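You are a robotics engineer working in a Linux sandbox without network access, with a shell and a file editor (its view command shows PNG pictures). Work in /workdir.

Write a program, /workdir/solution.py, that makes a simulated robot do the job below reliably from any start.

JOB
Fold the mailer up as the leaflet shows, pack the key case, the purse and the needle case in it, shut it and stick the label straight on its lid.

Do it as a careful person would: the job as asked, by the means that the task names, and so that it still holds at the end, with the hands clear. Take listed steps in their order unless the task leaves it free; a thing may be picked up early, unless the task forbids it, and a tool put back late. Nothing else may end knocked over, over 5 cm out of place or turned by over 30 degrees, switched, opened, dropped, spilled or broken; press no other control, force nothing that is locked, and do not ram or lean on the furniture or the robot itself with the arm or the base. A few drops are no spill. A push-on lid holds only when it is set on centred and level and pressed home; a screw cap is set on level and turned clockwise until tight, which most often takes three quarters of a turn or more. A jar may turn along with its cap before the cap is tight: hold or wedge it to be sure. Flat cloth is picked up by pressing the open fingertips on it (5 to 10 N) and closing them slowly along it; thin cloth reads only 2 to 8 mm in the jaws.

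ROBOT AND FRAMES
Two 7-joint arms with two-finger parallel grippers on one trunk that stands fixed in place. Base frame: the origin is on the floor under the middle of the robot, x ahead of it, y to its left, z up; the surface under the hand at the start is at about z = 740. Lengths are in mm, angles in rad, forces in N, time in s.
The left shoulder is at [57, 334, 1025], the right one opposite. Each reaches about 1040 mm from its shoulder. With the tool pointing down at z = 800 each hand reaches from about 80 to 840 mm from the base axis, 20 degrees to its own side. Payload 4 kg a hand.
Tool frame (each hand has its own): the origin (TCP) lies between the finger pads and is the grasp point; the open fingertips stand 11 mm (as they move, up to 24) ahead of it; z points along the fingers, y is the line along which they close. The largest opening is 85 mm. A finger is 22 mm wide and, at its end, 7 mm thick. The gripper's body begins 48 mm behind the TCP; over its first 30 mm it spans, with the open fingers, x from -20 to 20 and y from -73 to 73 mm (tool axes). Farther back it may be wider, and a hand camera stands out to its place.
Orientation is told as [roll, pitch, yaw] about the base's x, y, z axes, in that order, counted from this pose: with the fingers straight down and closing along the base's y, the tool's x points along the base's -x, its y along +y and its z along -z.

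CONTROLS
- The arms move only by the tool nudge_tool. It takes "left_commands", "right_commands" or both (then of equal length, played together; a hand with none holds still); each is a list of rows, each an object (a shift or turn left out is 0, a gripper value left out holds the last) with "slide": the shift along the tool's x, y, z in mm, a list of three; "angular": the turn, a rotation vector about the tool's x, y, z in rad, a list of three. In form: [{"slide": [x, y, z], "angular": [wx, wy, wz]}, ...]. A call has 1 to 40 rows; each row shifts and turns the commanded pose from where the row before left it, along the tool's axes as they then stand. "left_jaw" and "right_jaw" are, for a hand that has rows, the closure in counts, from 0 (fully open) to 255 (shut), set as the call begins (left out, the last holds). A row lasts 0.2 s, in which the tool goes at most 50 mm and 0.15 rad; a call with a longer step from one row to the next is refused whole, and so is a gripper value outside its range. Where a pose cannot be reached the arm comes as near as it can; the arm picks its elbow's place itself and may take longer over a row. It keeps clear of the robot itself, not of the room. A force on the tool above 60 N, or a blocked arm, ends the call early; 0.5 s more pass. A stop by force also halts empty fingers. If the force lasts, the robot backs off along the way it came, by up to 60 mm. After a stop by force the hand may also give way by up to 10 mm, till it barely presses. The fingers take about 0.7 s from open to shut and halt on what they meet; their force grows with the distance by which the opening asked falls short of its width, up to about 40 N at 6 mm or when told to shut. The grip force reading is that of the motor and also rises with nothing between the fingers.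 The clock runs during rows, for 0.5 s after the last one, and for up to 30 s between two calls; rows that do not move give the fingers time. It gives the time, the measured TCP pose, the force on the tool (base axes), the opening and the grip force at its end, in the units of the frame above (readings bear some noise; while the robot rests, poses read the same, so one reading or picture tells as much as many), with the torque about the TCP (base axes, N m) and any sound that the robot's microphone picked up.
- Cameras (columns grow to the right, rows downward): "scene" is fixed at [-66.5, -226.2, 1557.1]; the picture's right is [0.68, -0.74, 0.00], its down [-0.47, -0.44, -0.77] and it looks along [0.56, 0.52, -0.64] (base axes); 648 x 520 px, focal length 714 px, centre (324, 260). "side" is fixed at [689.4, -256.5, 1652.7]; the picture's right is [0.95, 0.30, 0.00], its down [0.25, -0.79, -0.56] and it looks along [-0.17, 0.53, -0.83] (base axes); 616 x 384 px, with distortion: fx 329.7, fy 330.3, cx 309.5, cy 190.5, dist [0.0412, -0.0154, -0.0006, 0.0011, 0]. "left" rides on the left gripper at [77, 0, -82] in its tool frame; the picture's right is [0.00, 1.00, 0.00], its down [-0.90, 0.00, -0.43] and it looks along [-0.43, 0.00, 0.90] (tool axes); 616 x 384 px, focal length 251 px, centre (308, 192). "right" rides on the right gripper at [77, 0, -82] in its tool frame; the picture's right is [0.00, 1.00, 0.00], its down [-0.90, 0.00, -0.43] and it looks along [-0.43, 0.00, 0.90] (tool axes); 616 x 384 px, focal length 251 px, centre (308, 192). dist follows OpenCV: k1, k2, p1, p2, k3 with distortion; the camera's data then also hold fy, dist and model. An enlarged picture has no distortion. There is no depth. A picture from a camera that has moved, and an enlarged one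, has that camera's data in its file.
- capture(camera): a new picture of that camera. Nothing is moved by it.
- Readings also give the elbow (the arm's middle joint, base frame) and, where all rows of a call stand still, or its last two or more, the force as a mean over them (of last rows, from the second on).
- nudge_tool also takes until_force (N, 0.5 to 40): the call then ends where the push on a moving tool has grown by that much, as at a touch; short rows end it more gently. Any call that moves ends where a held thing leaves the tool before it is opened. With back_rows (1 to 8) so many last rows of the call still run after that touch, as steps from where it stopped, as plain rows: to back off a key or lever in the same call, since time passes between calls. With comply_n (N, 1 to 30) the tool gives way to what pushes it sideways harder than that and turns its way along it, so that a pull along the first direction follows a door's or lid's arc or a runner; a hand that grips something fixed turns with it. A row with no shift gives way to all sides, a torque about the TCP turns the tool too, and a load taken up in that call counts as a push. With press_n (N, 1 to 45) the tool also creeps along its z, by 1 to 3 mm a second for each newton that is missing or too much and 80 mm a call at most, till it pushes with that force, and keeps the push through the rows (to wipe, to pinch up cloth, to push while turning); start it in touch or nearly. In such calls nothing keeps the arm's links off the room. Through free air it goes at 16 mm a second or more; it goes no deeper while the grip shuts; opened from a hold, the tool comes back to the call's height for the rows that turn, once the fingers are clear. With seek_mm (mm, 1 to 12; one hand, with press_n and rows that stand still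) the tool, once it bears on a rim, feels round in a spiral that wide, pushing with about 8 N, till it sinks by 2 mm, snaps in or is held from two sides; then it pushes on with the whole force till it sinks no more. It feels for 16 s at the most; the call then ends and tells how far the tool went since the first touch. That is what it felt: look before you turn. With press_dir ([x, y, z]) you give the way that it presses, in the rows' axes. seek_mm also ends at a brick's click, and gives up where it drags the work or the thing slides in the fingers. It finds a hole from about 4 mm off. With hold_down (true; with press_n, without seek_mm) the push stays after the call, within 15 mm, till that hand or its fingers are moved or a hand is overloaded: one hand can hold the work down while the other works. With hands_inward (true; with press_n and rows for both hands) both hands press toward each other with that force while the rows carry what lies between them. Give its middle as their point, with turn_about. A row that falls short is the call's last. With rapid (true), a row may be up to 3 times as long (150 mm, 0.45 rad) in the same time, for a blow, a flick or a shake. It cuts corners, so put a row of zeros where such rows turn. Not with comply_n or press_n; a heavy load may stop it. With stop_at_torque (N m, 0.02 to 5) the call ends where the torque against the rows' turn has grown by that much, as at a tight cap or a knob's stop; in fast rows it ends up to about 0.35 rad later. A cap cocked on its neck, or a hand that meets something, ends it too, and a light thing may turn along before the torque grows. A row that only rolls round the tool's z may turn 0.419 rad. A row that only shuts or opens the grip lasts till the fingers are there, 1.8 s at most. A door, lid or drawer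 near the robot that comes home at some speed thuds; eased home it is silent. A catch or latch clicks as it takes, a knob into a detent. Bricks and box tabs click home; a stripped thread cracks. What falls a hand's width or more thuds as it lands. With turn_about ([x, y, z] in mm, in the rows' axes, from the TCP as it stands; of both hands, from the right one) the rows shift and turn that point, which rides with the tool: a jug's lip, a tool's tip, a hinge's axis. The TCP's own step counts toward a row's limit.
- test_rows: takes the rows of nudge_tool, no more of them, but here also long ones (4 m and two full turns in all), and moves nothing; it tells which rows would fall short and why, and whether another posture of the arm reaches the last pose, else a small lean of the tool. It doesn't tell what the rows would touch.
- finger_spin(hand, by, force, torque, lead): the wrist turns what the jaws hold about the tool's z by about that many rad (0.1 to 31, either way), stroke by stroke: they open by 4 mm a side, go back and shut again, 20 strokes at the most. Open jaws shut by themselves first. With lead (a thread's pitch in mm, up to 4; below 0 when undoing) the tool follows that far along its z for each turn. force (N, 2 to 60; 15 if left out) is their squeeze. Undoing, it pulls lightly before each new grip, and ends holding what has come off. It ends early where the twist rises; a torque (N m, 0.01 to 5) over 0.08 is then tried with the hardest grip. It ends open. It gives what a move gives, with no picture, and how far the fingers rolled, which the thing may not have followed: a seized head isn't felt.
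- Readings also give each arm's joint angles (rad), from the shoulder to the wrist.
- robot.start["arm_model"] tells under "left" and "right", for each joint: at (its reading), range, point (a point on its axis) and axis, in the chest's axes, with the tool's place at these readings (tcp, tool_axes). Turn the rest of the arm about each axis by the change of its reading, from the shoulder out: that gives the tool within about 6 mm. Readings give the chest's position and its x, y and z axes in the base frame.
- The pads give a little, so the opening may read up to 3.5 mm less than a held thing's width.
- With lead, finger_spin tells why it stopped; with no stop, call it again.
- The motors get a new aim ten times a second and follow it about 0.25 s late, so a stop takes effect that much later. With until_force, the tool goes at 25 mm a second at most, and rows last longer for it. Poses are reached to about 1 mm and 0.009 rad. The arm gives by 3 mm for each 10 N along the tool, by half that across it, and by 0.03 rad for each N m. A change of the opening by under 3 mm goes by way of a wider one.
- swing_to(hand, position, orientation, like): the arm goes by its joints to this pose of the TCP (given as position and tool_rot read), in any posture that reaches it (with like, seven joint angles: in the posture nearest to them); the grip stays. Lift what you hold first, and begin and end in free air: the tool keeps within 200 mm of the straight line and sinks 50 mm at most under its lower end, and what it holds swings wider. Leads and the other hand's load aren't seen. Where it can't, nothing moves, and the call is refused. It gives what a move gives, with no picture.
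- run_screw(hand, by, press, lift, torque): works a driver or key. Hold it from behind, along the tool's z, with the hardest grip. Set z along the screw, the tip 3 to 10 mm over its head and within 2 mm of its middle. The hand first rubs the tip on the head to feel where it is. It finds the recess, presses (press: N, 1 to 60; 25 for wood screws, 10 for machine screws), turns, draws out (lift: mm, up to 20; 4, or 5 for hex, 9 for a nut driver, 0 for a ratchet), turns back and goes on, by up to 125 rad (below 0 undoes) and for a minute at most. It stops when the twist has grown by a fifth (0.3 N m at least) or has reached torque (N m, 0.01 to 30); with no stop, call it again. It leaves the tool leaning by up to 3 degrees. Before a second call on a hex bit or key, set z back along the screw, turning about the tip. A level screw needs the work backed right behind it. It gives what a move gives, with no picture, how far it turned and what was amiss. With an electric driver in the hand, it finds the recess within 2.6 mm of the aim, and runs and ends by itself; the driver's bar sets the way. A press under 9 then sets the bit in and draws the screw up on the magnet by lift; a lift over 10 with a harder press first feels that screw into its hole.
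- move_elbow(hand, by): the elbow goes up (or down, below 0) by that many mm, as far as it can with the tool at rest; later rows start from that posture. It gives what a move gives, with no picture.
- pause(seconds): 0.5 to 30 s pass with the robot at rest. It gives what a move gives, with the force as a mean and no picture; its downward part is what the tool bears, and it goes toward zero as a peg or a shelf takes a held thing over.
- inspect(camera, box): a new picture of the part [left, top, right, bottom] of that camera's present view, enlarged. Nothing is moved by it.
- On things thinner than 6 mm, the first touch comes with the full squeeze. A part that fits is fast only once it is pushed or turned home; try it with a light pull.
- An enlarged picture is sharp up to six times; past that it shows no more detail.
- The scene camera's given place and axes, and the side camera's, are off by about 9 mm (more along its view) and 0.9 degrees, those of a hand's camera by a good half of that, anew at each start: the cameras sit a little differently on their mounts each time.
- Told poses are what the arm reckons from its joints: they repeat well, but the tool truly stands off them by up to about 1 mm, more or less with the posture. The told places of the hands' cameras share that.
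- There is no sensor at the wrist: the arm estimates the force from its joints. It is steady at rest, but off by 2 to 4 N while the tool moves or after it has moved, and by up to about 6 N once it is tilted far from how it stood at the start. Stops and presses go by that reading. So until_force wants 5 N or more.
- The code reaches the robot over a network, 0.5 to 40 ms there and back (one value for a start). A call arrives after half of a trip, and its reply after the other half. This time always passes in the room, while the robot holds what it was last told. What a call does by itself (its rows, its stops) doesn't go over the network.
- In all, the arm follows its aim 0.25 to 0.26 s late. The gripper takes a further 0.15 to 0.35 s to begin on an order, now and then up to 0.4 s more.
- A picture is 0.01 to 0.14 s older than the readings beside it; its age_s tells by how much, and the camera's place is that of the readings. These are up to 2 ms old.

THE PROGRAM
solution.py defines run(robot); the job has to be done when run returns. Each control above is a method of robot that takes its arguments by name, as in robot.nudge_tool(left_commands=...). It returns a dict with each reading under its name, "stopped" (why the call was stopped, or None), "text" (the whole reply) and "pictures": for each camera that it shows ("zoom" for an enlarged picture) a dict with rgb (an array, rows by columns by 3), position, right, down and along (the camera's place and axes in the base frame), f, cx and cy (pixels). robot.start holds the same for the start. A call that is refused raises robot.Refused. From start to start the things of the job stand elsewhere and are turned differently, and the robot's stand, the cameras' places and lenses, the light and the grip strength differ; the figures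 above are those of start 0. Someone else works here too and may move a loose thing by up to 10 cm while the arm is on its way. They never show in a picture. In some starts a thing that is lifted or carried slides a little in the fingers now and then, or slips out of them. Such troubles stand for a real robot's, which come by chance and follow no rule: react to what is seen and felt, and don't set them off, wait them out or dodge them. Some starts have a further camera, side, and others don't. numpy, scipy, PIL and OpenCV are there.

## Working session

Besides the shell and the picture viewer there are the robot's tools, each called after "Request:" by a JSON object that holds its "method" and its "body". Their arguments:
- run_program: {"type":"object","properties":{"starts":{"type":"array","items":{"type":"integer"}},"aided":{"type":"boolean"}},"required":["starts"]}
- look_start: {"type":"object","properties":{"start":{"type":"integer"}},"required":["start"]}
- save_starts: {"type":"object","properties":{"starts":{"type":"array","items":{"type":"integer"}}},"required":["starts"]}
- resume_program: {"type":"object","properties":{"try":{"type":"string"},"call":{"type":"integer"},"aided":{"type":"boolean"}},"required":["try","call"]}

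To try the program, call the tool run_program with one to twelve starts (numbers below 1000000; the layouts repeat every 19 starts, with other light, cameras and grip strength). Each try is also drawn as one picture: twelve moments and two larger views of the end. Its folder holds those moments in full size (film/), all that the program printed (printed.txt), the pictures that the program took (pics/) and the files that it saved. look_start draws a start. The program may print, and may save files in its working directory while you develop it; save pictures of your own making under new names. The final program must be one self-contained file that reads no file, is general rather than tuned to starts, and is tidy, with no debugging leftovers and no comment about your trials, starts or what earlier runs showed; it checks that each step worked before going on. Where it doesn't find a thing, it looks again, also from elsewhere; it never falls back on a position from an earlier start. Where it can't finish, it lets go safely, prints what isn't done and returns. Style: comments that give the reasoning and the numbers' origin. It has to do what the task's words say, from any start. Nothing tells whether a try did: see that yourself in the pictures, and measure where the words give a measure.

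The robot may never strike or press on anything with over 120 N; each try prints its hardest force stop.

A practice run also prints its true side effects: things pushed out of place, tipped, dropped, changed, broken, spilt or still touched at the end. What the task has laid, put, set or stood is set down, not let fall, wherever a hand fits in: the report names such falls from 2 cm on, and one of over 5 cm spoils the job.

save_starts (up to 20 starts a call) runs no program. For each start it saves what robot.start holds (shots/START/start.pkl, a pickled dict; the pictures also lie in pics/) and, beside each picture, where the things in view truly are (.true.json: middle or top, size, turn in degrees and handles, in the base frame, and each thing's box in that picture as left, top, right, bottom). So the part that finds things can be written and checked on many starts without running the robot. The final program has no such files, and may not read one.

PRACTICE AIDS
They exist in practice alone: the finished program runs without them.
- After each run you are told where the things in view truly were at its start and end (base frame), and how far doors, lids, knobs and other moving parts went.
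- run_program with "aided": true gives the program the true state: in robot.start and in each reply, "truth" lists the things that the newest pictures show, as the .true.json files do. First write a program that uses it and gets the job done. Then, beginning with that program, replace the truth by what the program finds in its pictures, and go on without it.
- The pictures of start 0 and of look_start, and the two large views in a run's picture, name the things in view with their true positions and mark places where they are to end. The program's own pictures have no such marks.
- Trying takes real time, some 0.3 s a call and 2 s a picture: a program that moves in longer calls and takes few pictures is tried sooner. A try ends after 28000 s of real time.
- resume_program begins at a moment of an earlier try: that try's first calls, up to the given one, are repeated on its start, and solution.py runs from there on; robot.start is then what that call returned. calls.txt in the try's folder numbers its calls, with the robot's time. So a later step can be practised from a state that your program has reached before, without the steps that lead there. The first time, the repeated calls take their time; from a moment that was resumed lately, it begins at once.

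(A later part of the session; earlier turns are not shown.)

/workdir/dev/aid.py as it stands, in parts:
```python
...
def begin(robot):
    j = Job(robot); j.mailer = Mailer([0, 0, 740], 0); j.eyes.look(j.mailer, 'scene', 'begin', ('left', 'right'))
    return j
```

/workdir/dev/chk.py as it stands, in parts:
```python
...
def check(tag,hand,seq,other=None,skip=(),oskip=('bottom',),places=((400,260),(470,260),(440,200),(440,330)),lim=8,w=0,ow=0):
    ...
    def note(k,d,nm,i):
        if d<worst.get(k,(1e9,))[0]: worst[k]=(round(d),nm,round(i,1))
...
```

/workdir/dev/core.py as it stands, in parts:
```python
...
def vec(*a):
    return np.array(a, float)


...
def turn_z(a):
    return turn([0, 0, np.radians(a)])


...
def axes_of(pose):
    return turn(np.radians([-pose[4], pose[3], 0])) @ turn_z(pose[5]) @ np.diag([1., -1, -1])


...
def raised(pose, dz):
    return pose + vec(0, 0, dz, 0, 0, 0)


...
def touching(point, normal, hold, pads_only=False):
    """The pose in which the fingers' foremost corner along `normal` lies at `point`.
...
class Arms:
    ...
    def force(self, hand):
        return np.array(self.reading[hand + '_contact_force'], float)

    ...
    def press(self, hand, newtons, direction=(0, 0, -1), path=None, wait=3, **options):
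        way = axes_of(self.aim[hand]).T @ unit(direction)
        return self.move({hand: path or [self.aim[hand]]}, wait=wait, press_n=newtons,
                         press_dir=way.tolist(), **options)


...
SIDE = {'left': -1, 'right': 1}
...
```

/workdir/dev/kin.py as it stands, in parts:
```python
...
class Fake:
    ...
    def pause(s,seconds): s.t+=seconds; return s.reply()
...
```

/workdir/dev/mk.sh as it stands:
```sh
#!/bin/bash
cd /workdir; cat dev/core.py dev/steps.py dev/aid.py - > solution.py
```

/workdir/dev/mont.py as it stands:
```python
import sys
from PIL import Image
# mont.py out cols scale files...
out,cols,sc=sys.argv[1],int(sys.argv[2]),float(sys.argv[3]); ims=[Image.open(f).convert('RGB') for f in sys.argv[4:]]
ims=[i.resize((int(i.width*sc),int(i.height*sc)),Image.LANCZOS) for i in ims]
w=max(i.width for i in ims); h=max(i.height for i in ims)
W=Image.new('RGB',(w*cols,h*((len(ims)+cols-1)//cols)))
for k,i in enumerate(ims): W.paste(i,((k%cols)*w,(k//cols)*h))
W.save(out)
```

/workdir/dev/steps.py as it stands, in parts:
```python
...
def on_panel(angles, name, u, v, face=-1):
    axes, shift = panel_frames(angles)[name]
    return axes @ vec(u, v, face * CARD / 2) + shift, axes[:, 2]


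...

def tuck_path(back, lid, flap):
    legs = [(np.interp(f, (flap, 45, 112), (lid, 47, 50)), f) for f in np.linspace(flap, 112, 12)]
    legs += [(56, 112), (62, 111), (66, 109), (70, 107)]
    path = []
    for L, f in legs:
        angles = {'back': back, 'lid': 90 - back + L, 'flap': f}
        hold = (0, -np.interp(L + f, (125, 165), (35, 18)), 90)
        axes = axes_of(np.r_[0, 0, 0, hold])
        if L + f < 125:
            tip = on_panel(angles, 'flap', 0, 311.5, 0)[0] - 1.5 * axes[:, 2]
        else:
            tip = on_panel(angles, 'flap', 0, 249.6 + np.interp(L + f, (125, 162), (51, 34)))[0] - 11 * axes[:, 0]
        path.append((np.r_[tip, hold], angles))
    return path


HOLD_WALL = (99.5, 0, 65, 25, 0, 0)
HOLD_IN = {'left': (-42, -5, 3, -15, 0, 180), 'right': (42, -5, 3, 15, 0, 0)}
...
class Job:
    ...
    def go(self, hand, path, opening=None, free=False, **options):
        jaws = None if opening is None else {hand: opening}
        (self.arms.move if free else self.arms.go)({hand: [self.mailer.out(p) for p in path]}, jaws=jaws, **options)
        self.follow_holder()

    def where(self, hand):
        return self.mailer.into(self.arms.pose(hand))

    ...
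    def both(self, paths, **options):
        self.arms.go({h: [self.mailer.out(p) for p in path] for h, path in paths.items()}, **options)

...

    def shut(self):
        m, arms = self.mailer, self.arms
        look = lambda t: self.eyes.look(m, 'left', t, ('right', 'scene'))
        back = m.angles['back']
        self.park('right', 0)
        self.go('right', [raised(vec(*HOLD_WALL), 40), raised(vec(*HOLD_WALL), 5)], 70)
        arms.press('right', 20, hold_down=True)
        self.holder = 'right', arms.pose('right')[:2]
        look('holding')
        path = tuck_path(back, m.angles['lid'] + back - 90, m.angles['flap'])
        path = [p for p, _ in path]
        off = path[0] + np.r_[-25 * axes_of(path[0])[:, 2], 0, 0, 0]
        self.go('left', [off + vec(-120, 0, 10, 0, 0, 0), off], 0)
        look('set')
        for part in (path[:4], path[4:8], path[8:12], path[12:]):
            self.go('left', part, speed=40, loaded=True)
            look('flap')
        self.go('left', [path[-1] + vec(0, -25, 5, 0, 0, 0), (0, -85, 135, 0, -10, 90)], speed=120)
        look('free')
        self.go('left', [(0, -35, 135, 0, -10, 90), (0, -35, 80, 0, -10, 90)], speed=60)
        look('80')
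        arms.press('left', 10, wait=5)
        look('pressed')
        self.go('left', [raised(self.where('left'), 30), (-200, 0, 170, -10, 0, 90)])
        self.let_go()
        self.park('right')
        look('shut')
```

```bash
cd /workdir && cat dev/chk.py && cat dev/kin.py && tail -60 solution.py
```

```text
import sys; sys.path[:0]=['/workdir/dev','/workdir']
import numpy as np, pickle, kin, cv2
from core import *
ST=pickle.load(open('/workdir/shots/12/start.pkl','rb'))
def _samples():
    S={}
    for n,p in PANELS.items():
        q=np.array(p[3],np.float32); pts=[]
        for a,b in zip(q,np.roll(q,-1,0)): pts+=list(np.linspace(a,b,int(np.linalg.norm(b-a)/3)+2))
        lo,hi=q.min(0),q.max(0)
        pts+=[(u,v) for u in np.arange(lo[0],hi[0],5) for v in np.arange(lo[1],hi[1],5) if cv2.pointPolygonTest(q,(float(u),float(v)),False)>0]
        S[n]=np.c_[np.array(pts),np.zeros(len(pts))]
    return S
S=_samples()
PART=['pad','backing','link1','link2','knuckle']*2+['palm','cyl','backbox','camera','cambar','vision','wrist']
def clear(pose,w,ang,skip=()):
    "per panel: clearance and hand part; the pads and backing are left out for panels in skip"
    F=panel_frames(ang); R=axes_of(pose); p=tcp_of(pose); out={}; B=kin.hand_boxes(w)
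    for n,(A,t) in F.items():
        L=(S[n]@A.T+t-p)@R; best=(1e9,'')
        if np.linalg.norm(L-[0,0,-80],axis=1).min()>200: continue
        for (c,h,Q),nm in zip(B,PART):
            if n in skip and nm in('pad','backing'): continue
            e=np.abs((L-c)@Q)-h; d=(np.linalg.norm(np.maximum(e,0),axis=1)+np.minimum(e.max(1),0)).min()-1.5
            best=min(best,(d,nm))
        out[n]=best
    z=[((p+(c+(kin._G*h)@Q.T)@R.T)[:,2].min(),nm) for (c,h,Q),nm in zip(B,PART) if nm not in('pad','backing')]; out['table']=min(z)
    return out
def check(tag,hand,seq,other=None,skip=(),oskip=('bottom',),places=((400,260),(470,260),(440,200),(440,330)),lim=8,w=0,ow=0):
    "seq: list of (pose, angles[, width[, other pose]]) in the mailer frame"
    worst={}; dense=[]
    seq=[(np.array(s[0],float),s[1],s[2] if len(s)>2 else w,np.array(s[3],float) if len(s)>3 else other) for s in seq]
    for i,(a,b) in enumerate(zip(seq,seq[1:]+seq[-1:])):
        n=max(1,int(max(np.linalg.norm(a[0][:3]-b[0][:3])/12,np.abs(a[0][3:]-b[0][3:]).max()/8)))
        for f in np.arange(n)/n:
            dense.append((i+f,a[0]+f*(b[0]-a[0]),{k:a[1].get(k,0)*(1-f)+f*b[1].get(k,0) for k in PANELS},a[2]*(1-f)+f*b[2],None if a[3] is None else a[3]+f*(b[3]-a[3])))
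    def note(k,d,nm,i):
        if d<worst.get(k,(1e9,))[0]: worst[k]=(round(d),nm,round(i,1))
    for i,pose,ang,ww,o in dense:
        for n,(d,nm) in clear(pose,ww,ang,skip).items(): note(n,d,nm,i)
        if o is not None:
            for n,(d,nm) in clear(o,ow,ang,oskip).items(): note('O:'+n,d,nm,i)
            note('hands',min(kin.hand_dist(tcp_of(pose)+kin.hand_pts(ww)@axes_of(pose).T,tcp_of(o),axes_of(o),ow),kin.hand_dist(tcp_of(o)+kin.hand_pts(ow)@axes_of(o).T,tcp_of(pose),axes_of(pose),ww))-10,'',i)
    msg=' '.join('%s:%d(%s@%s)'%(k,*v) for k,v in worst.items() if v[0]<lim)
    for c in places:
        m=Mailer([*c,740],-90)
        for h,ps in ((hand,[(d[0],d[1]) for d in dense]),([x for x in HANDS if x!=hand][0],[(d[0],d[4]) for d in dense[::4] if d[4] is not None])):
            if not ps: continue
            arm=kin.Arm(ST['arm_model'][h],np.array(ST['chest position'])); s=pose_from(*arm.fk(arm.q)[:2],90)
            mid=np.r_[450,330 if h=='left' else 100,950,0,0,90]; bad=[]
            for q in list(np.linspace(s,mid,8))+list(np.linspace(mid,m.out(ps[0][1]),14)): arm.q=arm.ik(tcp_of(q),axes_of(q))[0]
            for i,q in ps:
                q=m.out(q); arm.q,e,g=arm.ik(tcp_of(q),axes_of(q))
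                if e>1.5 or g>.01: bad.append((round(i,1),e,[j+1 for j in range(7) if min(arm.q[j]-arm.lim[j,0],arm.lim[j,1]-arm.q[j])<1e-3]))
            if bad: msg+=' | REACH %s %s @%s..%s %.0fmm J%s'%(h,c,bad[0][0],bad[-1][0],max(b[1] for b in bad),max(bad,key=lambda b:b[1])[2])
    print(tag,'->',msg or 'ok')
import numpy as np,pickle,json,glob
from scipy.spatial.transform import Rotation as Rot
R0=np.diag([-1.,1,-1])
def rv(w):
    t=np.linalg.norm(w)
    if t<1e-12: return np.eye(3)
    k=w/t; K=np.array([[0,-k[2],k[1]],[k[2],0,-k[0]],[-k[1],k[0],0]]); return np.eye(3)+np.sin(t)*K+(1-np.cos(t))*K@K
class Arm:
    def __init__(s,m,chest):
        s.q0=np.array(m['at']); s.pt=np.array(m['point'])+chest; s.ax=np.array(m['axis']); s.ax/=np.linalg.norm(s.ax,axis=1)[:,None]
        s.tcp=np.array(m['tcp'])+chest; s.R=Rot.from_matrix(np.array(m['tool_axes']).T).as_matrix(); s.lim=np.array(m['range']); s.q=s.q0.copy()
    def fk(s,q):
        R=np.eye(3); t=np.zeros(3); P=[];A=[]
        for i in range(7):
            p=R@s.pt[i]+t; a=R@s.ax[i]; P.append(p);A.append(a)
            Q=rv(a*(q[i]-s.q0[i])); R=Q@R; t=Q@(t-p)+p
        return R@s.tcp+t,R@s.R,np.array(P),np.array(A)
    def ik(s,p,R,q=None,it=30):
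        q=(s.q if q is None else q).copy()
        for k in range(it):
            x,Q,P,A=s.fk(q); e=np.r_[(p-x)/300,Rot.from_matrix(R@Q.T).as_rotvec()]
            if np.abs(e).max()<2e-4 and k>2: break
            J=np.vstack([np.cross(A,x-P).T/300,A.T]); free=np.ones(7)
            for _ in range(3):
                Jf=J*free; Ji=Jf.T@np.linalg.inv(Jf@Jf.T+1e-4*np.eye(6)); n=np.zeros(7); n[2]=-.1*q[2] if k<3 else 0
                dq=Ji@e+(np.eye(7)-Ji@Jf)@(n*free); dq*=min(1,.3/np.abs(dq).max().clip(1e-9))
                bad=((q+dq<s.lim[:,0])&(q<=s.lim[:,0]+1e-6))|((q+dq>s.lim[:,1])&(q>=s.lim[:,1]-1e-6))
                if not (bad&(free>0)).any(): break
                free[bad]=0
            q=np.clip(q+dq*free,s.lim[:,0],s.lim[:,1])
        x,Q,P,A=s.fk(q); return q,np.linalg.norm(p-x),Rot.from_matrix(R@Q.T).magnitude()
def hand_boxes(w):
    "centre, half size, rotation in the tool frame for opening w"
    I=np.eye(3); y=w/2+5.5; s=(y-13.2+12.4)/66.6; tip=24-66.6*(1-np.sqrt(1-min(((w/2-1.5+13.2-0)/66.6),.99)**2))*0
    tip=24-13*(w/85)**2.2; B=[]
    for g in(-1,1):
        B.append(([0,g*(w/2+3.2),tip-18.5],[11,3.2,18.5],I)); B.append(([0,g*(w/2+9.5),tip-24],[7,3.2,17.5],I))
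        def link(a,b,hx,hy):
            a=np.array([0,g*a[0],a[1]]);b=np.array([0,g*b[0],b[1]]); z=b-a; L=np.linalg.norm(z); z=z/L; x=np.array([1.,0,0]); B.append(((a+b)/2,[hx,hy,L/2+hy*.8],np.stack([x,np.cross(z,x),z],1)))
        f=w/85
        link((w/2+6,tip-44),(w/2+25,tip-51),13,6.5)
        link((w/2+25,tip-51),(54+8*f,-64-24*f),14,6.5)
        link((w/2+6+4,tip-44-14*(1-f)-8*f),(13,-77),19.5,5.5)
    B+=[([0,0,-78],[12,40,28],I),([0,0,-140],[36,36,36],I),([-42.5,0,-103],[11.5,17,19],I),([81,0,-100],[13,14,13],rv(np.array([0,-.44,0]))),([54,0,-120],[20,6,5],rv(np.array([0,-.44,0]))),([56,0,-153],[22,45,13],I),([0,0,-245],[42,42,70],I)]
    return [(np.array(c,float),np.array(h,float),R) for c,h,R in B]
_G=np.array([[a,b,c] for a in(-1,0,1) for b in(-1,0,1) for c in(-1,-.5,0,.5,1)])
def hand_pts(w): return np.vstack([c+(_G*h)@R.T for c,h,R in hand_boxes(w)])
def hand_dist(P,p,R,w):
    L=(P-p)@R; d=1e9
    for c,h,Q in hand_boxes(w): d=min(d,np.linalg.norm(np.maximum(np.abs((L-c)@Q)-h,0),axis=1).min())
    return d
class Refused(Exception): pass
class Fake:
    "kinematics only"
    Refused=Refused
    def __init__(s,n):
        s.start=pickle.load(open(f'/workdir/shots/{n}/start.pkl','rb')); T={}
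        for f in glob.glob(f'/workdir/shots/{n}/pics/*.true.json'):
            for t in json.load(open(f))['things']: T[t['name']]=t
        s.start['truth']=list(T.values()); s.H=('left','right'); s.t=0; s.n=0
        s.arm={h:Arm(s.start['arm_model'][h],np.array(s.start['chest position'])) for h in s.H}
        s.cmd={h:s.arm[h].fk(s.arm[h].q)[:2] for h in s.H}; s.w={h:85. for h in s.H}
    def reply(s):
        r={'stopped':None,'text':'','t':s.t,'truth':s.start['truth'],'pictures':dict(s.start['pictures'],zoom=s.start['pictures']['scene'])}
        for h in s.H:
            p,R=s.cmd[h]; r.update({h+'_position':list(p),h+'_tool_rot':list(Rot.from_matrix(R@R0.T).as_euler('xyz')),h+'_contact_force':[0,0,0],h+'_grip_width':s.w[h],h+'_joint angles':list(s.arm[h].q),h+'_wrist_torque':[0,0,0],h+'_grasp_force':0})
        return r
    def nudge_tool(s,**k):
        s.n+=1; bad={}; dm=1e9
        for h in s.H:
            if h+'_jaw' in k and h+'_commands' in k: s.w[h]=max(0,85.3-.336*k[h+'_jaw'])
        N=len(k.get('left_commands') or k.get('right_commands'))
        for i in range(N):
            for h in s.H:
                if h+'_commands' not in k: continue
                r=k[h+'_commands'][i]; p,R=s.cmd[h]; p=p+R@np.array(r.get('slide',[0,0,0.])); R=R@rv(np.array(r.get('angular',[0,0,0.]),float)); s.cmd[h]=p,R
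                a=s.arm[h]; a.q,e,g=a.ik(p,R)
                if (e>2 or g>.02) and h not in bad: bad[h]=(i,round(e),round(g,2),np.round(a.q,2))
            p,R=s.cmd['left']; dm=min(dm,hand_dist(p+hand_pts(s.w['left'])@R.T,*s.cmd['right'],s.w['right']))
        if bad: print('!! call',s.n,'short',bad)
        if dm<20: print('!! call',s.n,'hands %.0f mm apart'%dm)
        s.t+=.2*N+.5; return s.reply()
    def pause(s,seconds): s.t+=seconds; return s.reply()
    def capture(s,camera): return s.reply()
    def inspect(s,camera,box): return s.reply()


from PIL import Image
import time
np.set_printoptions(precision=1, suppress=True, linewidth=170)
TRUE = {n: 'mailer ' + {'front': 'front wall', 'back': 'back wall', 'flap': 'tuck flap'}.get(n, n.replace('outer', 'outer wall').replace('inner', 'inner wall').replace('top', 'wall top').replace('wing', 'lid wing')) for n in PANELS}


class Eyes:
    def __init__(self, robot, arms):
        self.robot, self.arms, self.T, self.n, self.t0 = robot, arms, {}, 0, time.time()
        self.take(robot.start)
        self.shown = {}

    def take(self, r):
        t = r.get('truth') or []
        for x in (t['things'] if isinstance(t, dict) else t):
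            self.T[x['name']] = x

    def look(self, m, cam, tag='', more=()):
        for c in (cam, *more):
            r = self.robot.capture(camera=c); self.take(r)
            Image.fromarray(r['pictures'][c]['rgb']).save('v%02d_%s_%s.png' % (self.n, tag.replace(' ', '_'), c))
        self.n += 1
        t = self.T['mailer']
        was = m.centre[:2].copy()
        m.centre[:2] = t['centre'][:2]; m.yaw = t['yaw']
        for n in m.angles:
            if TRUE[n] in self.T: m.angles[n] = self.T[TRUE[n]]['now']
        ch = {n: a for n, a in m.angles.items() if abs(a - self.shown.get(n, 0)) > 1.2}
        self.shown.update(ch)
        w = [h for h in HANDS if h == cam] or ['left']
        print('%-11s t%.0f c%s y%d%s' % (tag, self.arms.reading['t'], m.centre[:2].astype(int), m.yaw, ' tilt%d' % t['tilt'] if t['tilt'] else ''), 'p', m.into(self.arms.pose(w[0]))[:3].round().astype(int), 'F', (turn_z(-m.yaw) @ self.arms.force(w[0])).round().astype(int),
              ' '.join('%s=%.0f' % (''.join(w[0] for w in n.split()) if ' ' in n else n, a) for n, a in ch.items()), *self.arms.heard)
        self.arms.heard.clear()
        if getattr(self,'watch',0): print('      items v', [round(m.into(np.r_[self.T[k]['centre'],0,0,0])[1]) for k in ('key case','purse','needle case') if k in self.T])

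    def zoom(self, cam, P, size, name):
        if not hasattr(self, cam) or cam in HANDS: setattr(self, cam, self.robot.capture(camera=cam)['pictures'][cam])
        c = getattr(self, cam); d = np.array(P) - c['position']; z = d @ c['along']
        x, y = c['cx'] + c['f'] * (d @ c['right']) / z, c['cy'] + c['f'] * (d @ c['down']) / z
        w = c['f'] * size / z / 2; H, W = c['rgb'].shape[:2]; h = w * H / W
        r = self.robot.inspect(camera=cam, box=[int(v) for v in (max(0, x - w), max(0, y - h), min(W, x + w), min(H, y + h))]); self.take(r)
        Image.fromarray(r['pictures']['zoom']['rgb']).save(name + '.png')


def begin(robot):
    j = Job(robot); j.mailer = Mailer([0, 0, 740], 0); j.eyes.look(j.mailer, 'scene', 'begin', ('left', 'right'))
    return j
def run(robot):
    j=begin(robot); m=j.mailer; arms=j.arms
    arms.aim['right']=arms.pose('right',0); arms.aim['left']=arms.pose('left',0)
    def look(t):
        j.eyes.look(m,'left',t,('right',)); print('    ',[m.angles[k] for k in('back','lid','flap','left wing','right wing')])
    def at(L,f,r):
        hold=(0,-18,90); axes=axes_of(np.r_[0,0,0,hold])
        return np.r_[on_panel({'back':89,'lid':1+L,'flap':f},'flap',0,249.6+r)[0]-11*axes[:,0],hold]
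    print(j.where('left'),at(41,112,51))
    for L in (45,49,53,57,61,64):
        j.go('left',[at(L,113,51)],speed=25,loaded=True); look('L%d'%L)
```

```bash
cd /workdir && ls runs/041* runs/042* runs/043* | head -120; ls runs/002_start2 | head -30; tail -30 runs/042*/calls.txt | cut -c1-150
```

```text
runs/041_start12:
calls.txt
film
film.png
pics
printed.txt
solution.py
v00_begin_left.png
v00_begin_right.png
v00_begin_scene.png
v01_again_left.png
v01_again_right.png
v02_lowered_left.png
v02_lowered_right.png
v02_lowered_scene.png
v03_opened_left.png
v03_opened_right.png
v03_opened_scene.png
v04_back_left.png
v04_back_right.png
v04_back_scene.png
v05_released_left.png
v05_released_right.png
v05_released_scene.png

runs/042_start12:
calls.txt
film
film.png
pics
printed.txt
solution.py
v00_begin_left.png
v00_begin_right.png
v00_begin_scene.png
v01_holding_left.png
v01_holding_right.png
v01_holding_scene.png
v02_set_left.png
v02_set_right.png
v02_set_scene.png
v03_flap_left.png
v03_flap_right.png
v03_flap_scene.png
v04_flap_left.png
v04_flap_right.png
v04_flap_scene.png
v05_flap_left.png
v05_flap_right.png
v05_flap_scene.png
v06_flap_left.png
v06_flap_right.png
v06_flap_scene.png
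v07_free_left.png
v07_free_right.png
v07_free_scene.png
v08_80_left.png
v08_80_right.png
v08_80_scene.png
v09_pressed_left.png
v09_pressed_right.png
v09_pressed_scene.png
v10_shut_left.png
v10_shut_right.png
v10_shut_scene.png

runs/043_start12:
calls.txt
film
film.png
pics
printed.txt
solution.py
v00_begin_left.png
v00_begin_right.png
v00_begin_scene.png
v01_L45_left.png
v01_L45_right.png
v02_L49_left.png
v02_L49_right.png
v03_L53_left.png
v03_L53_right.png
v04_L57_left.png
v04_L57_right.png
v05_L61_left.png
v05_L61_right.png
v06_L64_left.png
v06_L64_right.png
blank.png
calls.txt
feeder.png
film
film.png
grip.png
leaf_a.png
leaf_b.png
leaf_c.png
leaf_d.png
pics
printed.txt
solution.py
409 698.0 s capture
410 698.2 s capture
411 700.5 s nudge_tool
412 700.6 s capture
413 700.8 s capture
414 701.0 s capture
415 703.3 s nudge_tool
416 703.3 s capture
417 703.5 s capture
418 703.7 s capture
419 705.5 s nudge_tool
420 705.5 s capture
421 705.7 s capture
422 705.9 s capture
423 708.6 s nudge_tool
424 708.7 s capture
425 708.9 s capture
426 709.1 s capture
427 711.0 s nudge_tool
428 711.0 s capture
429 711.2 s capture
430 711.4 s capture
431 713.5 s nudge_tool
432 714.5 s nudge_tool
433 715.8 s nudge_tool
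434 717.0 s nudge_tool
435 718.3 s nudge_tool
436 718.4 s capture
437 718.5 s capture
438 718.7 s capture
```

```bash
cd /workdir && python dev/mont.py tmp/m.png 2 1 runs/042_start12/v05_flap_left.png runs/042_start12/v05_flap_right.png runs/042_start12/v05_flap_scene.png runs/041_start12/v05_released_scene.png && python dev/mont.py tmp/m2.png 2 1 runs/002_start2/leaf_*.png; cat runs/042*/printed.txt | head -30; cat runs/043*/printed.txt | head -30
```

```text
begin       t680 c[602 264] y-92 p [-200  -43  190] F [-1  1  3] lid=36 flap=9 lo=90 lt=94 li=86 lbe=90 lw=87 ro=90 rt=93 ri=87 rbe=90 rw=87
holding     t687 c[602 264] y-92 p [-200  -43  190] F [0 1 1] front=88 back=89 rw=88
      items v [-3, -2, 2]
set         t691 c[603 264] y-92 p [ -1 -55 240] F [0 1 3] rfe=90
      items v [-4, -3, 1]
flap        t695 c[603 264] y-92 p [ -1 -80 168] F [2 1 3] lid=44 flap=40 lfe=90
      items v [-4, -2, 1]
flap        t698 c[603 265] y-92 p [  1 -78 118] F [ 0 -1  4] lid=48 flap=77 lw=88
      items v [-4, -2, 1]
flap        t700 c[603 265] y-92 p [ -1 -49 114] F [ 0 -1  4] lid=42 flap=112
      items v [-4, -2, 2]
flap        t703 c[603 265] y-92 p [  0 -62  75] F [0 2 0] lid=28 flap=59 lw=84 rw=86
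      items v [-3, -2, 2]
free        t706 c[603 265] y-92 p [ -1 -86 136] F [2 0 2] 
      items v [-3, -2, 2]
80          t709 c[603 265] y-92 p [  1 -36  80] F [0 2 1] lid=22 flap=105 lw=56 rw=81
      items v [-3, -2, 2]
pressed     t711 c[603 265] y-92 p [  0 -36  64] F [-1  1  3] lid=19 flap=69 rw=79
      items v [-3, -2, 2]
   STOP stopped in row 3 (right hand): the held thing left the tool; the commanded pose is now the measured one
shut        t718 c[601 273] y-92 p [-192    4  169] F [1 3 1] lid=21 flap=53 rw=56
      items v [-3, -2, 2]
begin       t701 c[603 265] y-92 p [ -1 -49 113] F [ 0 -1  4] front=88 back=89 lid=42 flap=112 lt=94 li=86 lw=88 ro=90 rt=93 ri=87 rfe=90 rw=89
[ -0.5 -48.8 113.5   0.  -19.4  90. ] [ -0.  -50.7 112.2   0.  -18.   90. ]
L45         t702 c[603 265] y-92 p [  0 -53 103] F [2 1 3] lfe=90
     [88.8, 42.9, 112.9, 88.0, 88.9]
L49         t704 c[603 265] y-92 p [  0 -56  96] F [1 2 1] lid=28 flap=63 lw=84 rw=86
     [88.8, 28.4, 62.6, 83.8, 86.1]
L53         t705 c[603 265] y-92 p [  0 -57  88] F [1 2 0] 
     [88.8, 28.0, 62.5, 83.5, 85.9]
L57         t707 c[603 265] y-92 p [  0 -59  81] F [2 2 2] 
     [88.8, 27.6, 62.5, 83.2, 85.7]
L61         t708 c[603 265] y-92 p [  1 -59  73] F [3 3 2] 
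     [88.8, 27.4, 62.5, 83.2, 85.6]
L64         t709 c[603 265] y-92 p [  0 -60  68] F [2 3 2] lid=27 rw=85
     [88.8, 26.9, 62.5, 82.8, 84.7]
```

View /workdir/tmp/m.png

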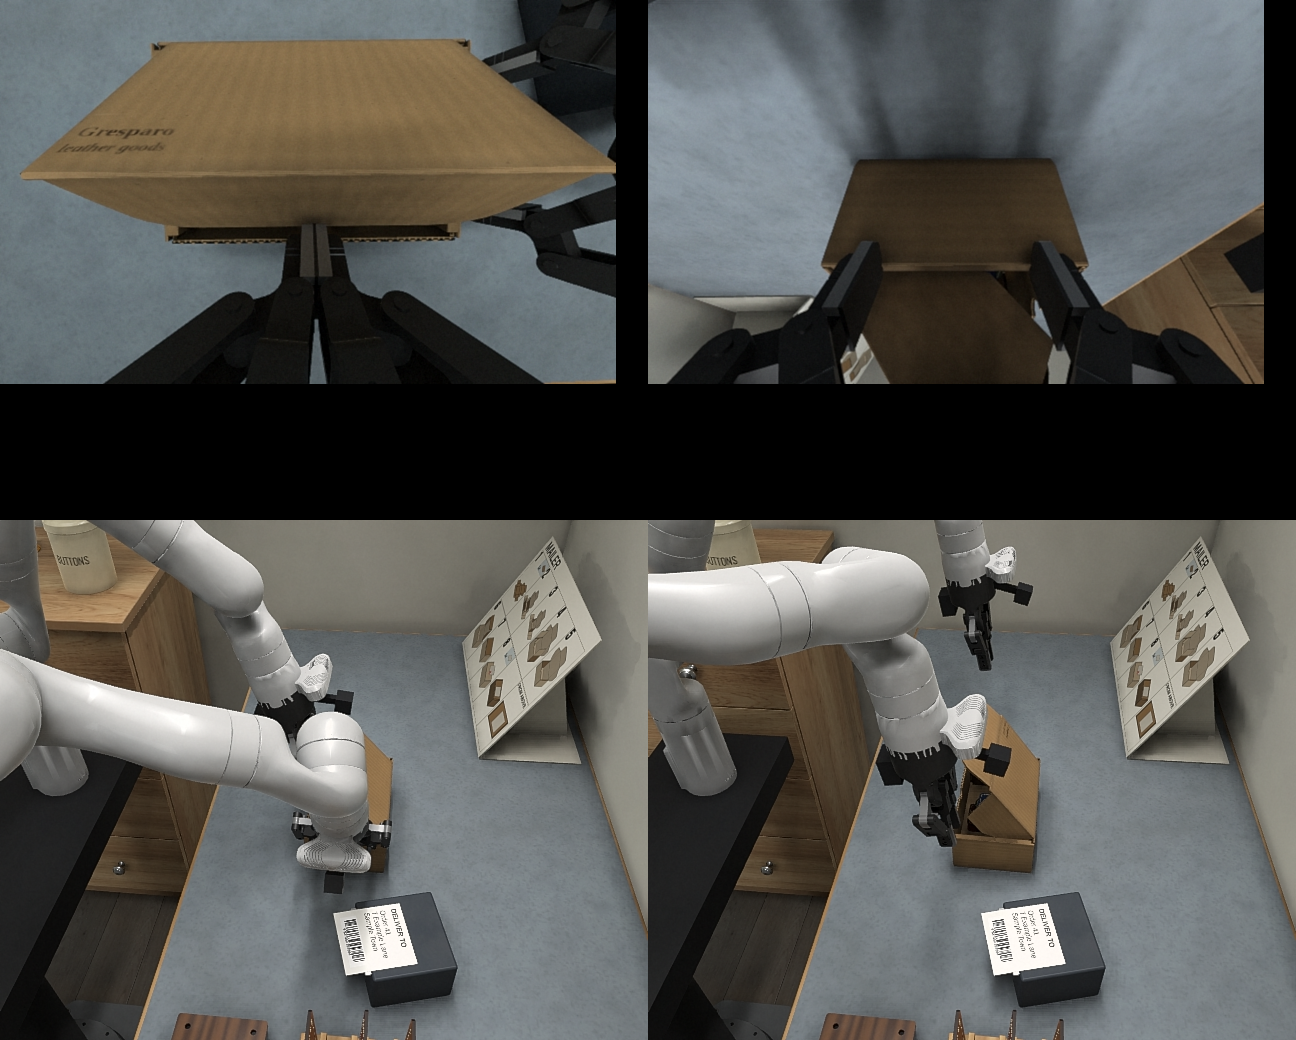

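View /workdir/tmp/m2.png

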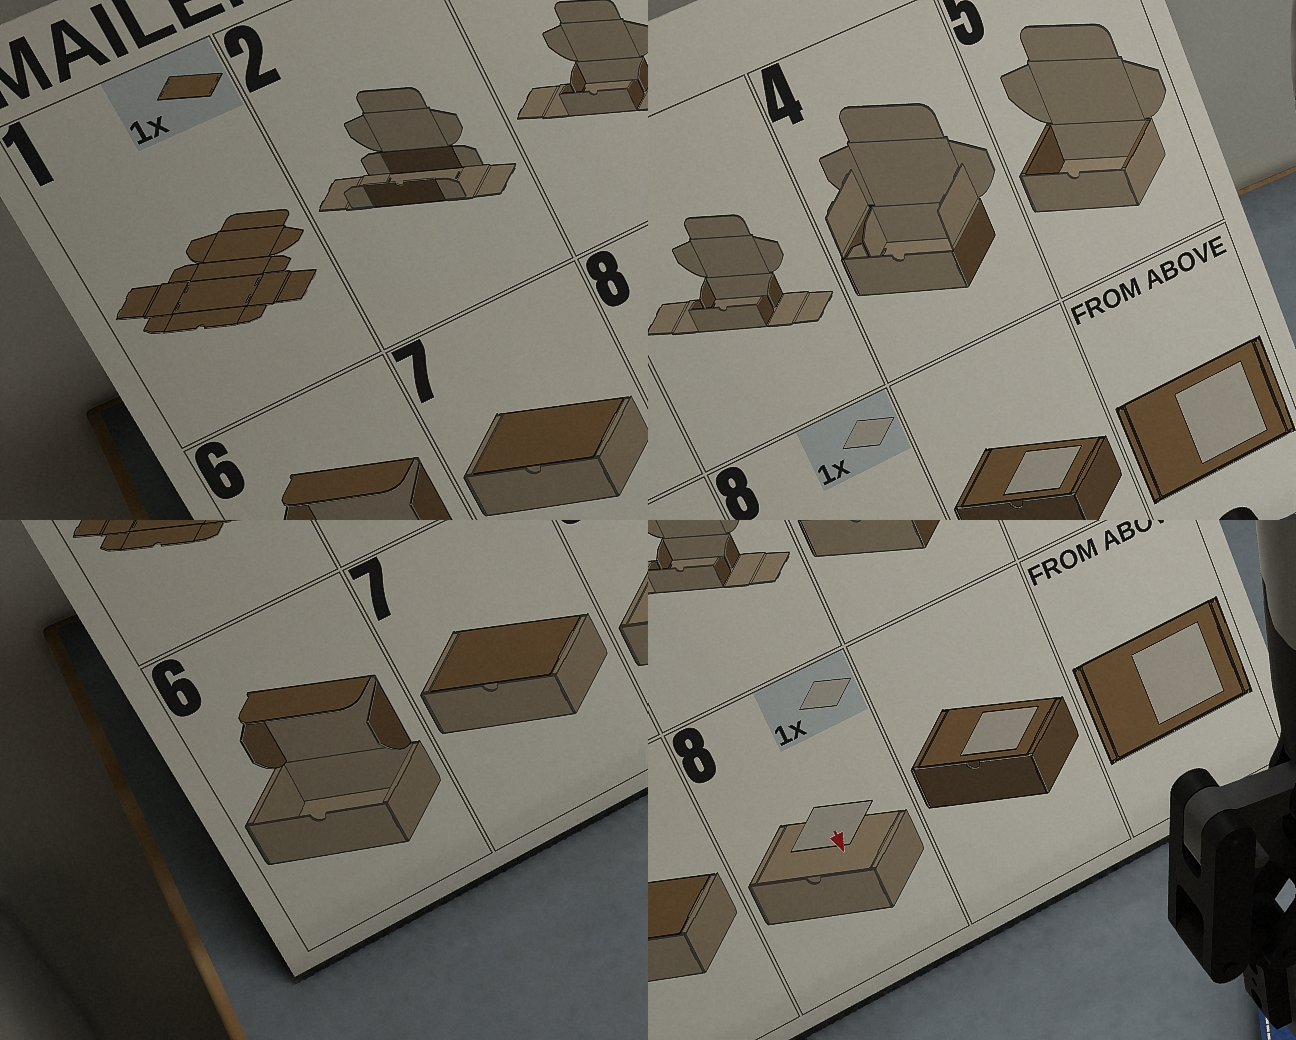

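```bash
cd /workdir && python - <<'EOF'
s=open('dev/steps.py').read()
a=s.index('def tuck_path'); b=s.index('HOLD_WALL =')
s=s[:a]+'''def lid_pose(back, L, u=40, a=50):
    return touching(*on_panel({'back': back, 'lid': 90 - back + L}, 'lid', u, 130.2 + a), (42, 0, 90))


def flap_pose(back, L, f, u=-10):
    angles = {'back': back, 'lid': 90 - back + L, 'flap': f}
    hold = (-8, -np.interp(L + f, (125, 165), (35, 18)), 90)
    axes = axes_of(np.r_[0, 0, 0, hold])
    if L + f < 125:
        return np.r_[on_panel(angles, 'flap', u, 311.5, 0)[0] + 1.5 * axes[:, 2], hold]
    point, normal = on_panel(angles, 'flap', u, 249.6 + np.interp(L + f, (125, 162, 178), (51, 44, 33)))
    return touching(point, normal, hold, True)


'''+s[b:]
a=s.index('    def shut(self)')
s=s[:a]+'''    def shut(self):
        m, arms = self.mailer, self.arms
        def look(t):
            self.eyes.look(m, 'left', t, ('right',))
            print('    ', [m.angles[k] for k in ('back', 'lid', 'flap', 'left wing', 'right wing')], 'R', (turn_z(-m.yaw) @ arms.force('right')).round())
        back, flap = m.angles['back'], m.angles['flap']
        first = lid_pose(back, 12)
        self.go('right', [first + vec(60, 10, 60, 0, 0, 0), first], 0)
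        look('near')
        self.go('right', [lid_pose(back, L) for L in (25, 38, 50)], speed=30, loaded=True)
        look('lid')
        first = flap_pose(back, 50, flap)
        off = first + np.r_[-25 * axes_of(first)[:, 2], 0, 0, 0]
        self.go('left', [off + vec(-120, 0, 10, 0, 0, 0), off], 0)
        look('set')
        fs = np.linspace(flap, 114, 12)
        for part in (fs[:4], fs[4:8], fs[8:]):
            self.go('left', [flap_pose(back, 50, f) for f in part], speed=40, loaded=True)
            look('flap')
        for part in (((56, 114), (62, 112)), ((66, 110), (70, 108))):
            self.both({'left': [flap_pose(back, L, f) for L, f in part], 'right': [lid_pose(back, L) for L, f in part]}, speed=25, loaded=True)
            look('down')
        self.go('left', [flap_pose(back, 70, 108) + vec(0, -25, 10, 0, 0, 0), (-200, -60, 170, -10, 0, 90)], speed=120)
        look('free')
        self.go('right', [lid_pose(back, L) for L in (76, 82, 88)], speed=20, loaded=True)
        look('88')
        arms.press('right', 10, wait=20)
        look('pressed')
        self.go('right', [raised(self.where('right'), 30), (200, 0, 170, 10, 0, 90)])
        look('shut')
        arms.note(arms.robot.pause(seconds=10))
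        self.eyes.look(m, 'scene', 'later', ('left', 'right'))
'''
open('dev/steps.py','w').write(s)
EOF
cat > tmp/c7.py <<'EOF'
import sys; sys.path[:0]=['/workdir/dev']
from chk import *
exec(open('/workdir/dev/steps.py').read())
box={'front':90,'back':87}
for s in SIDE: box.update({s+' outer':90,s+' top':90,s+' inner':90,s+' front ear':90,s+' back ear':90,s+' wing':89})
A=lambda L,f:dict(box,lid=3+L,flap=f)
legs=[(50,f) for f in np.linspace(9,114,12)]+[(56,114),(62,112),(66,110),(70,108)]
check('tuck','left',[(flap_pose(87,L,f),A(L,f),0,lid_pose(87,L)) for L,f in legs],skip=('flap',),oskip=('lid',),places=((600,260),(540,260),(480,260),(600,330)),lim=15)
check('lid','right',[(lid_pose(87,L),A(max(L,32),9)) for L in (12,25,38,50,70,90)],skip=('lid',),places=((600,260),(600,330)),lim=15)
EOF
python tmp/c7.py; dev/mk.sh <<'EOF'
def run(robot):
    j=begin(robot); j.eyes.watch=1
    j.shut()
EOF
```

```text
tuck -> lid:11(link1@15.0) flap:11(link1@15.0) O:lid:12(link2@0.0) O:right wing:12(link2@0.0) front:2(pad@15.0) | REACH left (480, 260) @0.0..8.0 36mm J[4]
lid -> lid:9(link2@2.0) right wing:9(link2@2.0)
```

```bash
cd /workdir && sed -i 's/(51, 44, 33)/(51, 44, 29)/' dev/steps.py && dev/mk.sh <<'EOF'
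def run(robot):
    j=begin(robot); j.eyes.watch=1
    j.shut()
EOF
```

```text
(no output)
```

Request:
{"method": "resume_program", "body": {"try": "041_start12", "call": 388, "aided": true}}

```text
start 12: the program crashed; ended at 683 s after 4 calls; force stops 0; side effects: none; picture: runs/044_start12/film.png
truly, at the start (base frame, mm): mailer middle [516.0, 251.0, 741.0], turned -89.0 degrees; key case middle [454.0, 633.0, 748.0], turned 70.0 degrees; mailer inside top [520.0, 251.0, 743.0], turned -89.0 degrees; purse middle [682.0, 603.0, 749.0], turned 159.0 degrees; needle case middle [645.0, 478.0, 748.0], turned 106.0 degrees; label middle [651.0, 0.0, 815.0], turned -75.0 degrees; mailer right front ear middle [425.0, 126.0, 741.0], turned to -0.0 degrees (shut 90.0, open 0.0); mailer left inner wall middle [511.0, 459.0, 741.0], turned to 0.0 degrees (shut 90.0, open 0.0); mailer right wall top middle [521.0, 80.0, 741.0], turned to 0.0 degrees (shut 90.0, open 0.0); mailer right inner wall middle [521.0, 43.0, 741.0], turned to 0.0 degrees (shut 90.0, open 0.0); mailer right outer wall middle [520.0, 118.0, 741.0], turned to 0.0 degrees (shut 90.0, open 0.0); mailer left wall top middle [512.0, 421.0, 741.0], turned to 0.0 degrees (shut 90.0, open 0.0); mailer front wall middle [421.0, 248.0, 741.0], turned to 0.0 degrees (shut 90.0, open 0.0); mailer left outer wall middle [513.0, 384.0, 741.0], turned to 0.0 degrees (shut 90.0, open 0.0); mailer left front ear middle [419.0, 371.0, 741.0], turned to -0.0 degrees (shut 90.0, open 0.0); mailer left back ear middle [608.0, 375.0, 741.0], turned to 0.0 degrees (shut 90.0, open 0.0)
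truly, at the end (base frame, mm): mailer middle [602.0, 264.0, 741.0], turned -92.0 degrees; key case middle [599.0, 264.0, 751.0], turned -2.0 degrees; purse middle [600.0, 265.0, 769.0], turned 178.0 degrees; needle case middle [604.0, 263.0, 786.0], turned 178.0 degrees; label middle [650.0, 0.0, 815.0], turned -75.0 degrees; mailer back wall middle [665.0, 262.0, 776.0], turned to 88.8 degrees (shut 90.0, open 0.0); mailer lid middle [631.0, 263.0, 860.0], turned to 36.3 degrees (shut 90.0, open 0.0); mailer right lid wing middle [607.0, 176.0, 845.0], turned to 86.9 degrees (shut 90.0, open 0.0); mailer right wall top middle [600.0, 169.0, 810.0], turned to 92.8 degrees (shut 90.0, open 0.0); mailer right outer wall middle [599.0, 166.0, 776.0], turned to 89.6 degrees (shut 90.0, open 0.0); mailer left lid wing middle [612.0, 352.0, 845.0], turned to 86.9 degrees (shut 90.0, open 0.0); mailer left wall top middle [605.0, 359.0, 810.0], turned to 93.5 degrees (shut 90.0, open 0.0); label feeder middle [686.0, 9.0, 777.0], turned -75.0 degrees; mailer tuck flap middle [575.0, 265.0, 930.0], turned to 9.2 degrees (shut 90.0, open 0.0); mailer left inner wall middle [605.0, 355.0, 776.0], turned to 85.9 degrees (shut 90.0, open 0.0); mailer front wall middle [540.0, 266.0, 776.0], turned to 88.1 degrees (shut 90.0, open 0.0)
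truly, parts that move: mailer right front ear turns from 90 (shut) to 0 (open) degrees: -0 at the start, -0 to -0 on the way, -0 at the end; mailer left inner wall turns from 90 (shut) to 0 (open) degrees: 0 at the start, 0 to 85.9 on the way, 85.9 at the end; mailer right wall top turns from 90 (shut) to 0 (open) degrees: 0 at the start, 0 to 92.8 on the way, 92.8 at the end; mailer right inner wall turns from 90 (shut) to 0 (open) degrees: 0 at the start, 0 to 86.6 on the way, 86.6 at the end; mailer right outer wall turns from 90 (shut) to 0 (open) degrees: 0 at the start, 0 to 89.6 on the way, 89.6 at the end; mailer left wall top turns from 90 (shut) to 0 (open) degrees: 0 at the start, 0 to 93.5 on the way, 93.5 at the end; mailer front wall turns from 90 (shut) to 0 (open) degrees: 0 at the start, 0 to 88.1 on the way, 88.1 at the end; mailer left outer wall turns from 90 (shut) to 0 (open) degrees: 0 at the start, 0 to 89.6 on the way, 89.6 at the end
begin       t680 c[602 264] y-92 p [-200  -43  190] F [-1  1  3] lid=36 flap=9 lo=90 lt=94 li=86 lw=87 ro=90 rt=93 ri=87 rw=87
   STOP out of reach
Traceback (most recent call last):
  File "solution.py", line 721, in run
    j.shut()
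    ~~~~~~^^
  File "solution.py", line 645, in shut
    self.go('right', [first + vec(60, 10, 60, 0, 0, 0), first], 0)
    ~~~~~~~^^^^^^^^^^^^^^^^^^^^^^^^^^^^^^^^^^^^^^^^^^^^^^^^^^^^^^^
  File "solution.py", line 338, in go
    (self.arms.move if free else self.arms.go)({hand: [self.mailer.out(p) for p in path]}, jaws=jaws, **options)
    ~~~~~~~~~~~~~~~~~~~~~~~~~~~~~~~~~~~~~~~~~~^^^^^^^^^^^^^^^^^^^^^^^^^^^^^^^^^^^^^^^^^^^^^^^^^^^^^^^^^^^^^^^^^^
  File "solution.py", line 183, in go
    raise Failed('a move was stopped: ' + stopped[:90])
<run_path>.Failed: a move was stopped: out of reach
```

```bash
cd /workdir && dev/mk.sh <<'EOF'
def run(robot):
    j=begin(robot); j.eyes.watch=1
    j.mailer.angles['back']=88
    j.shut()
EOF
```

```text
(no output)
```

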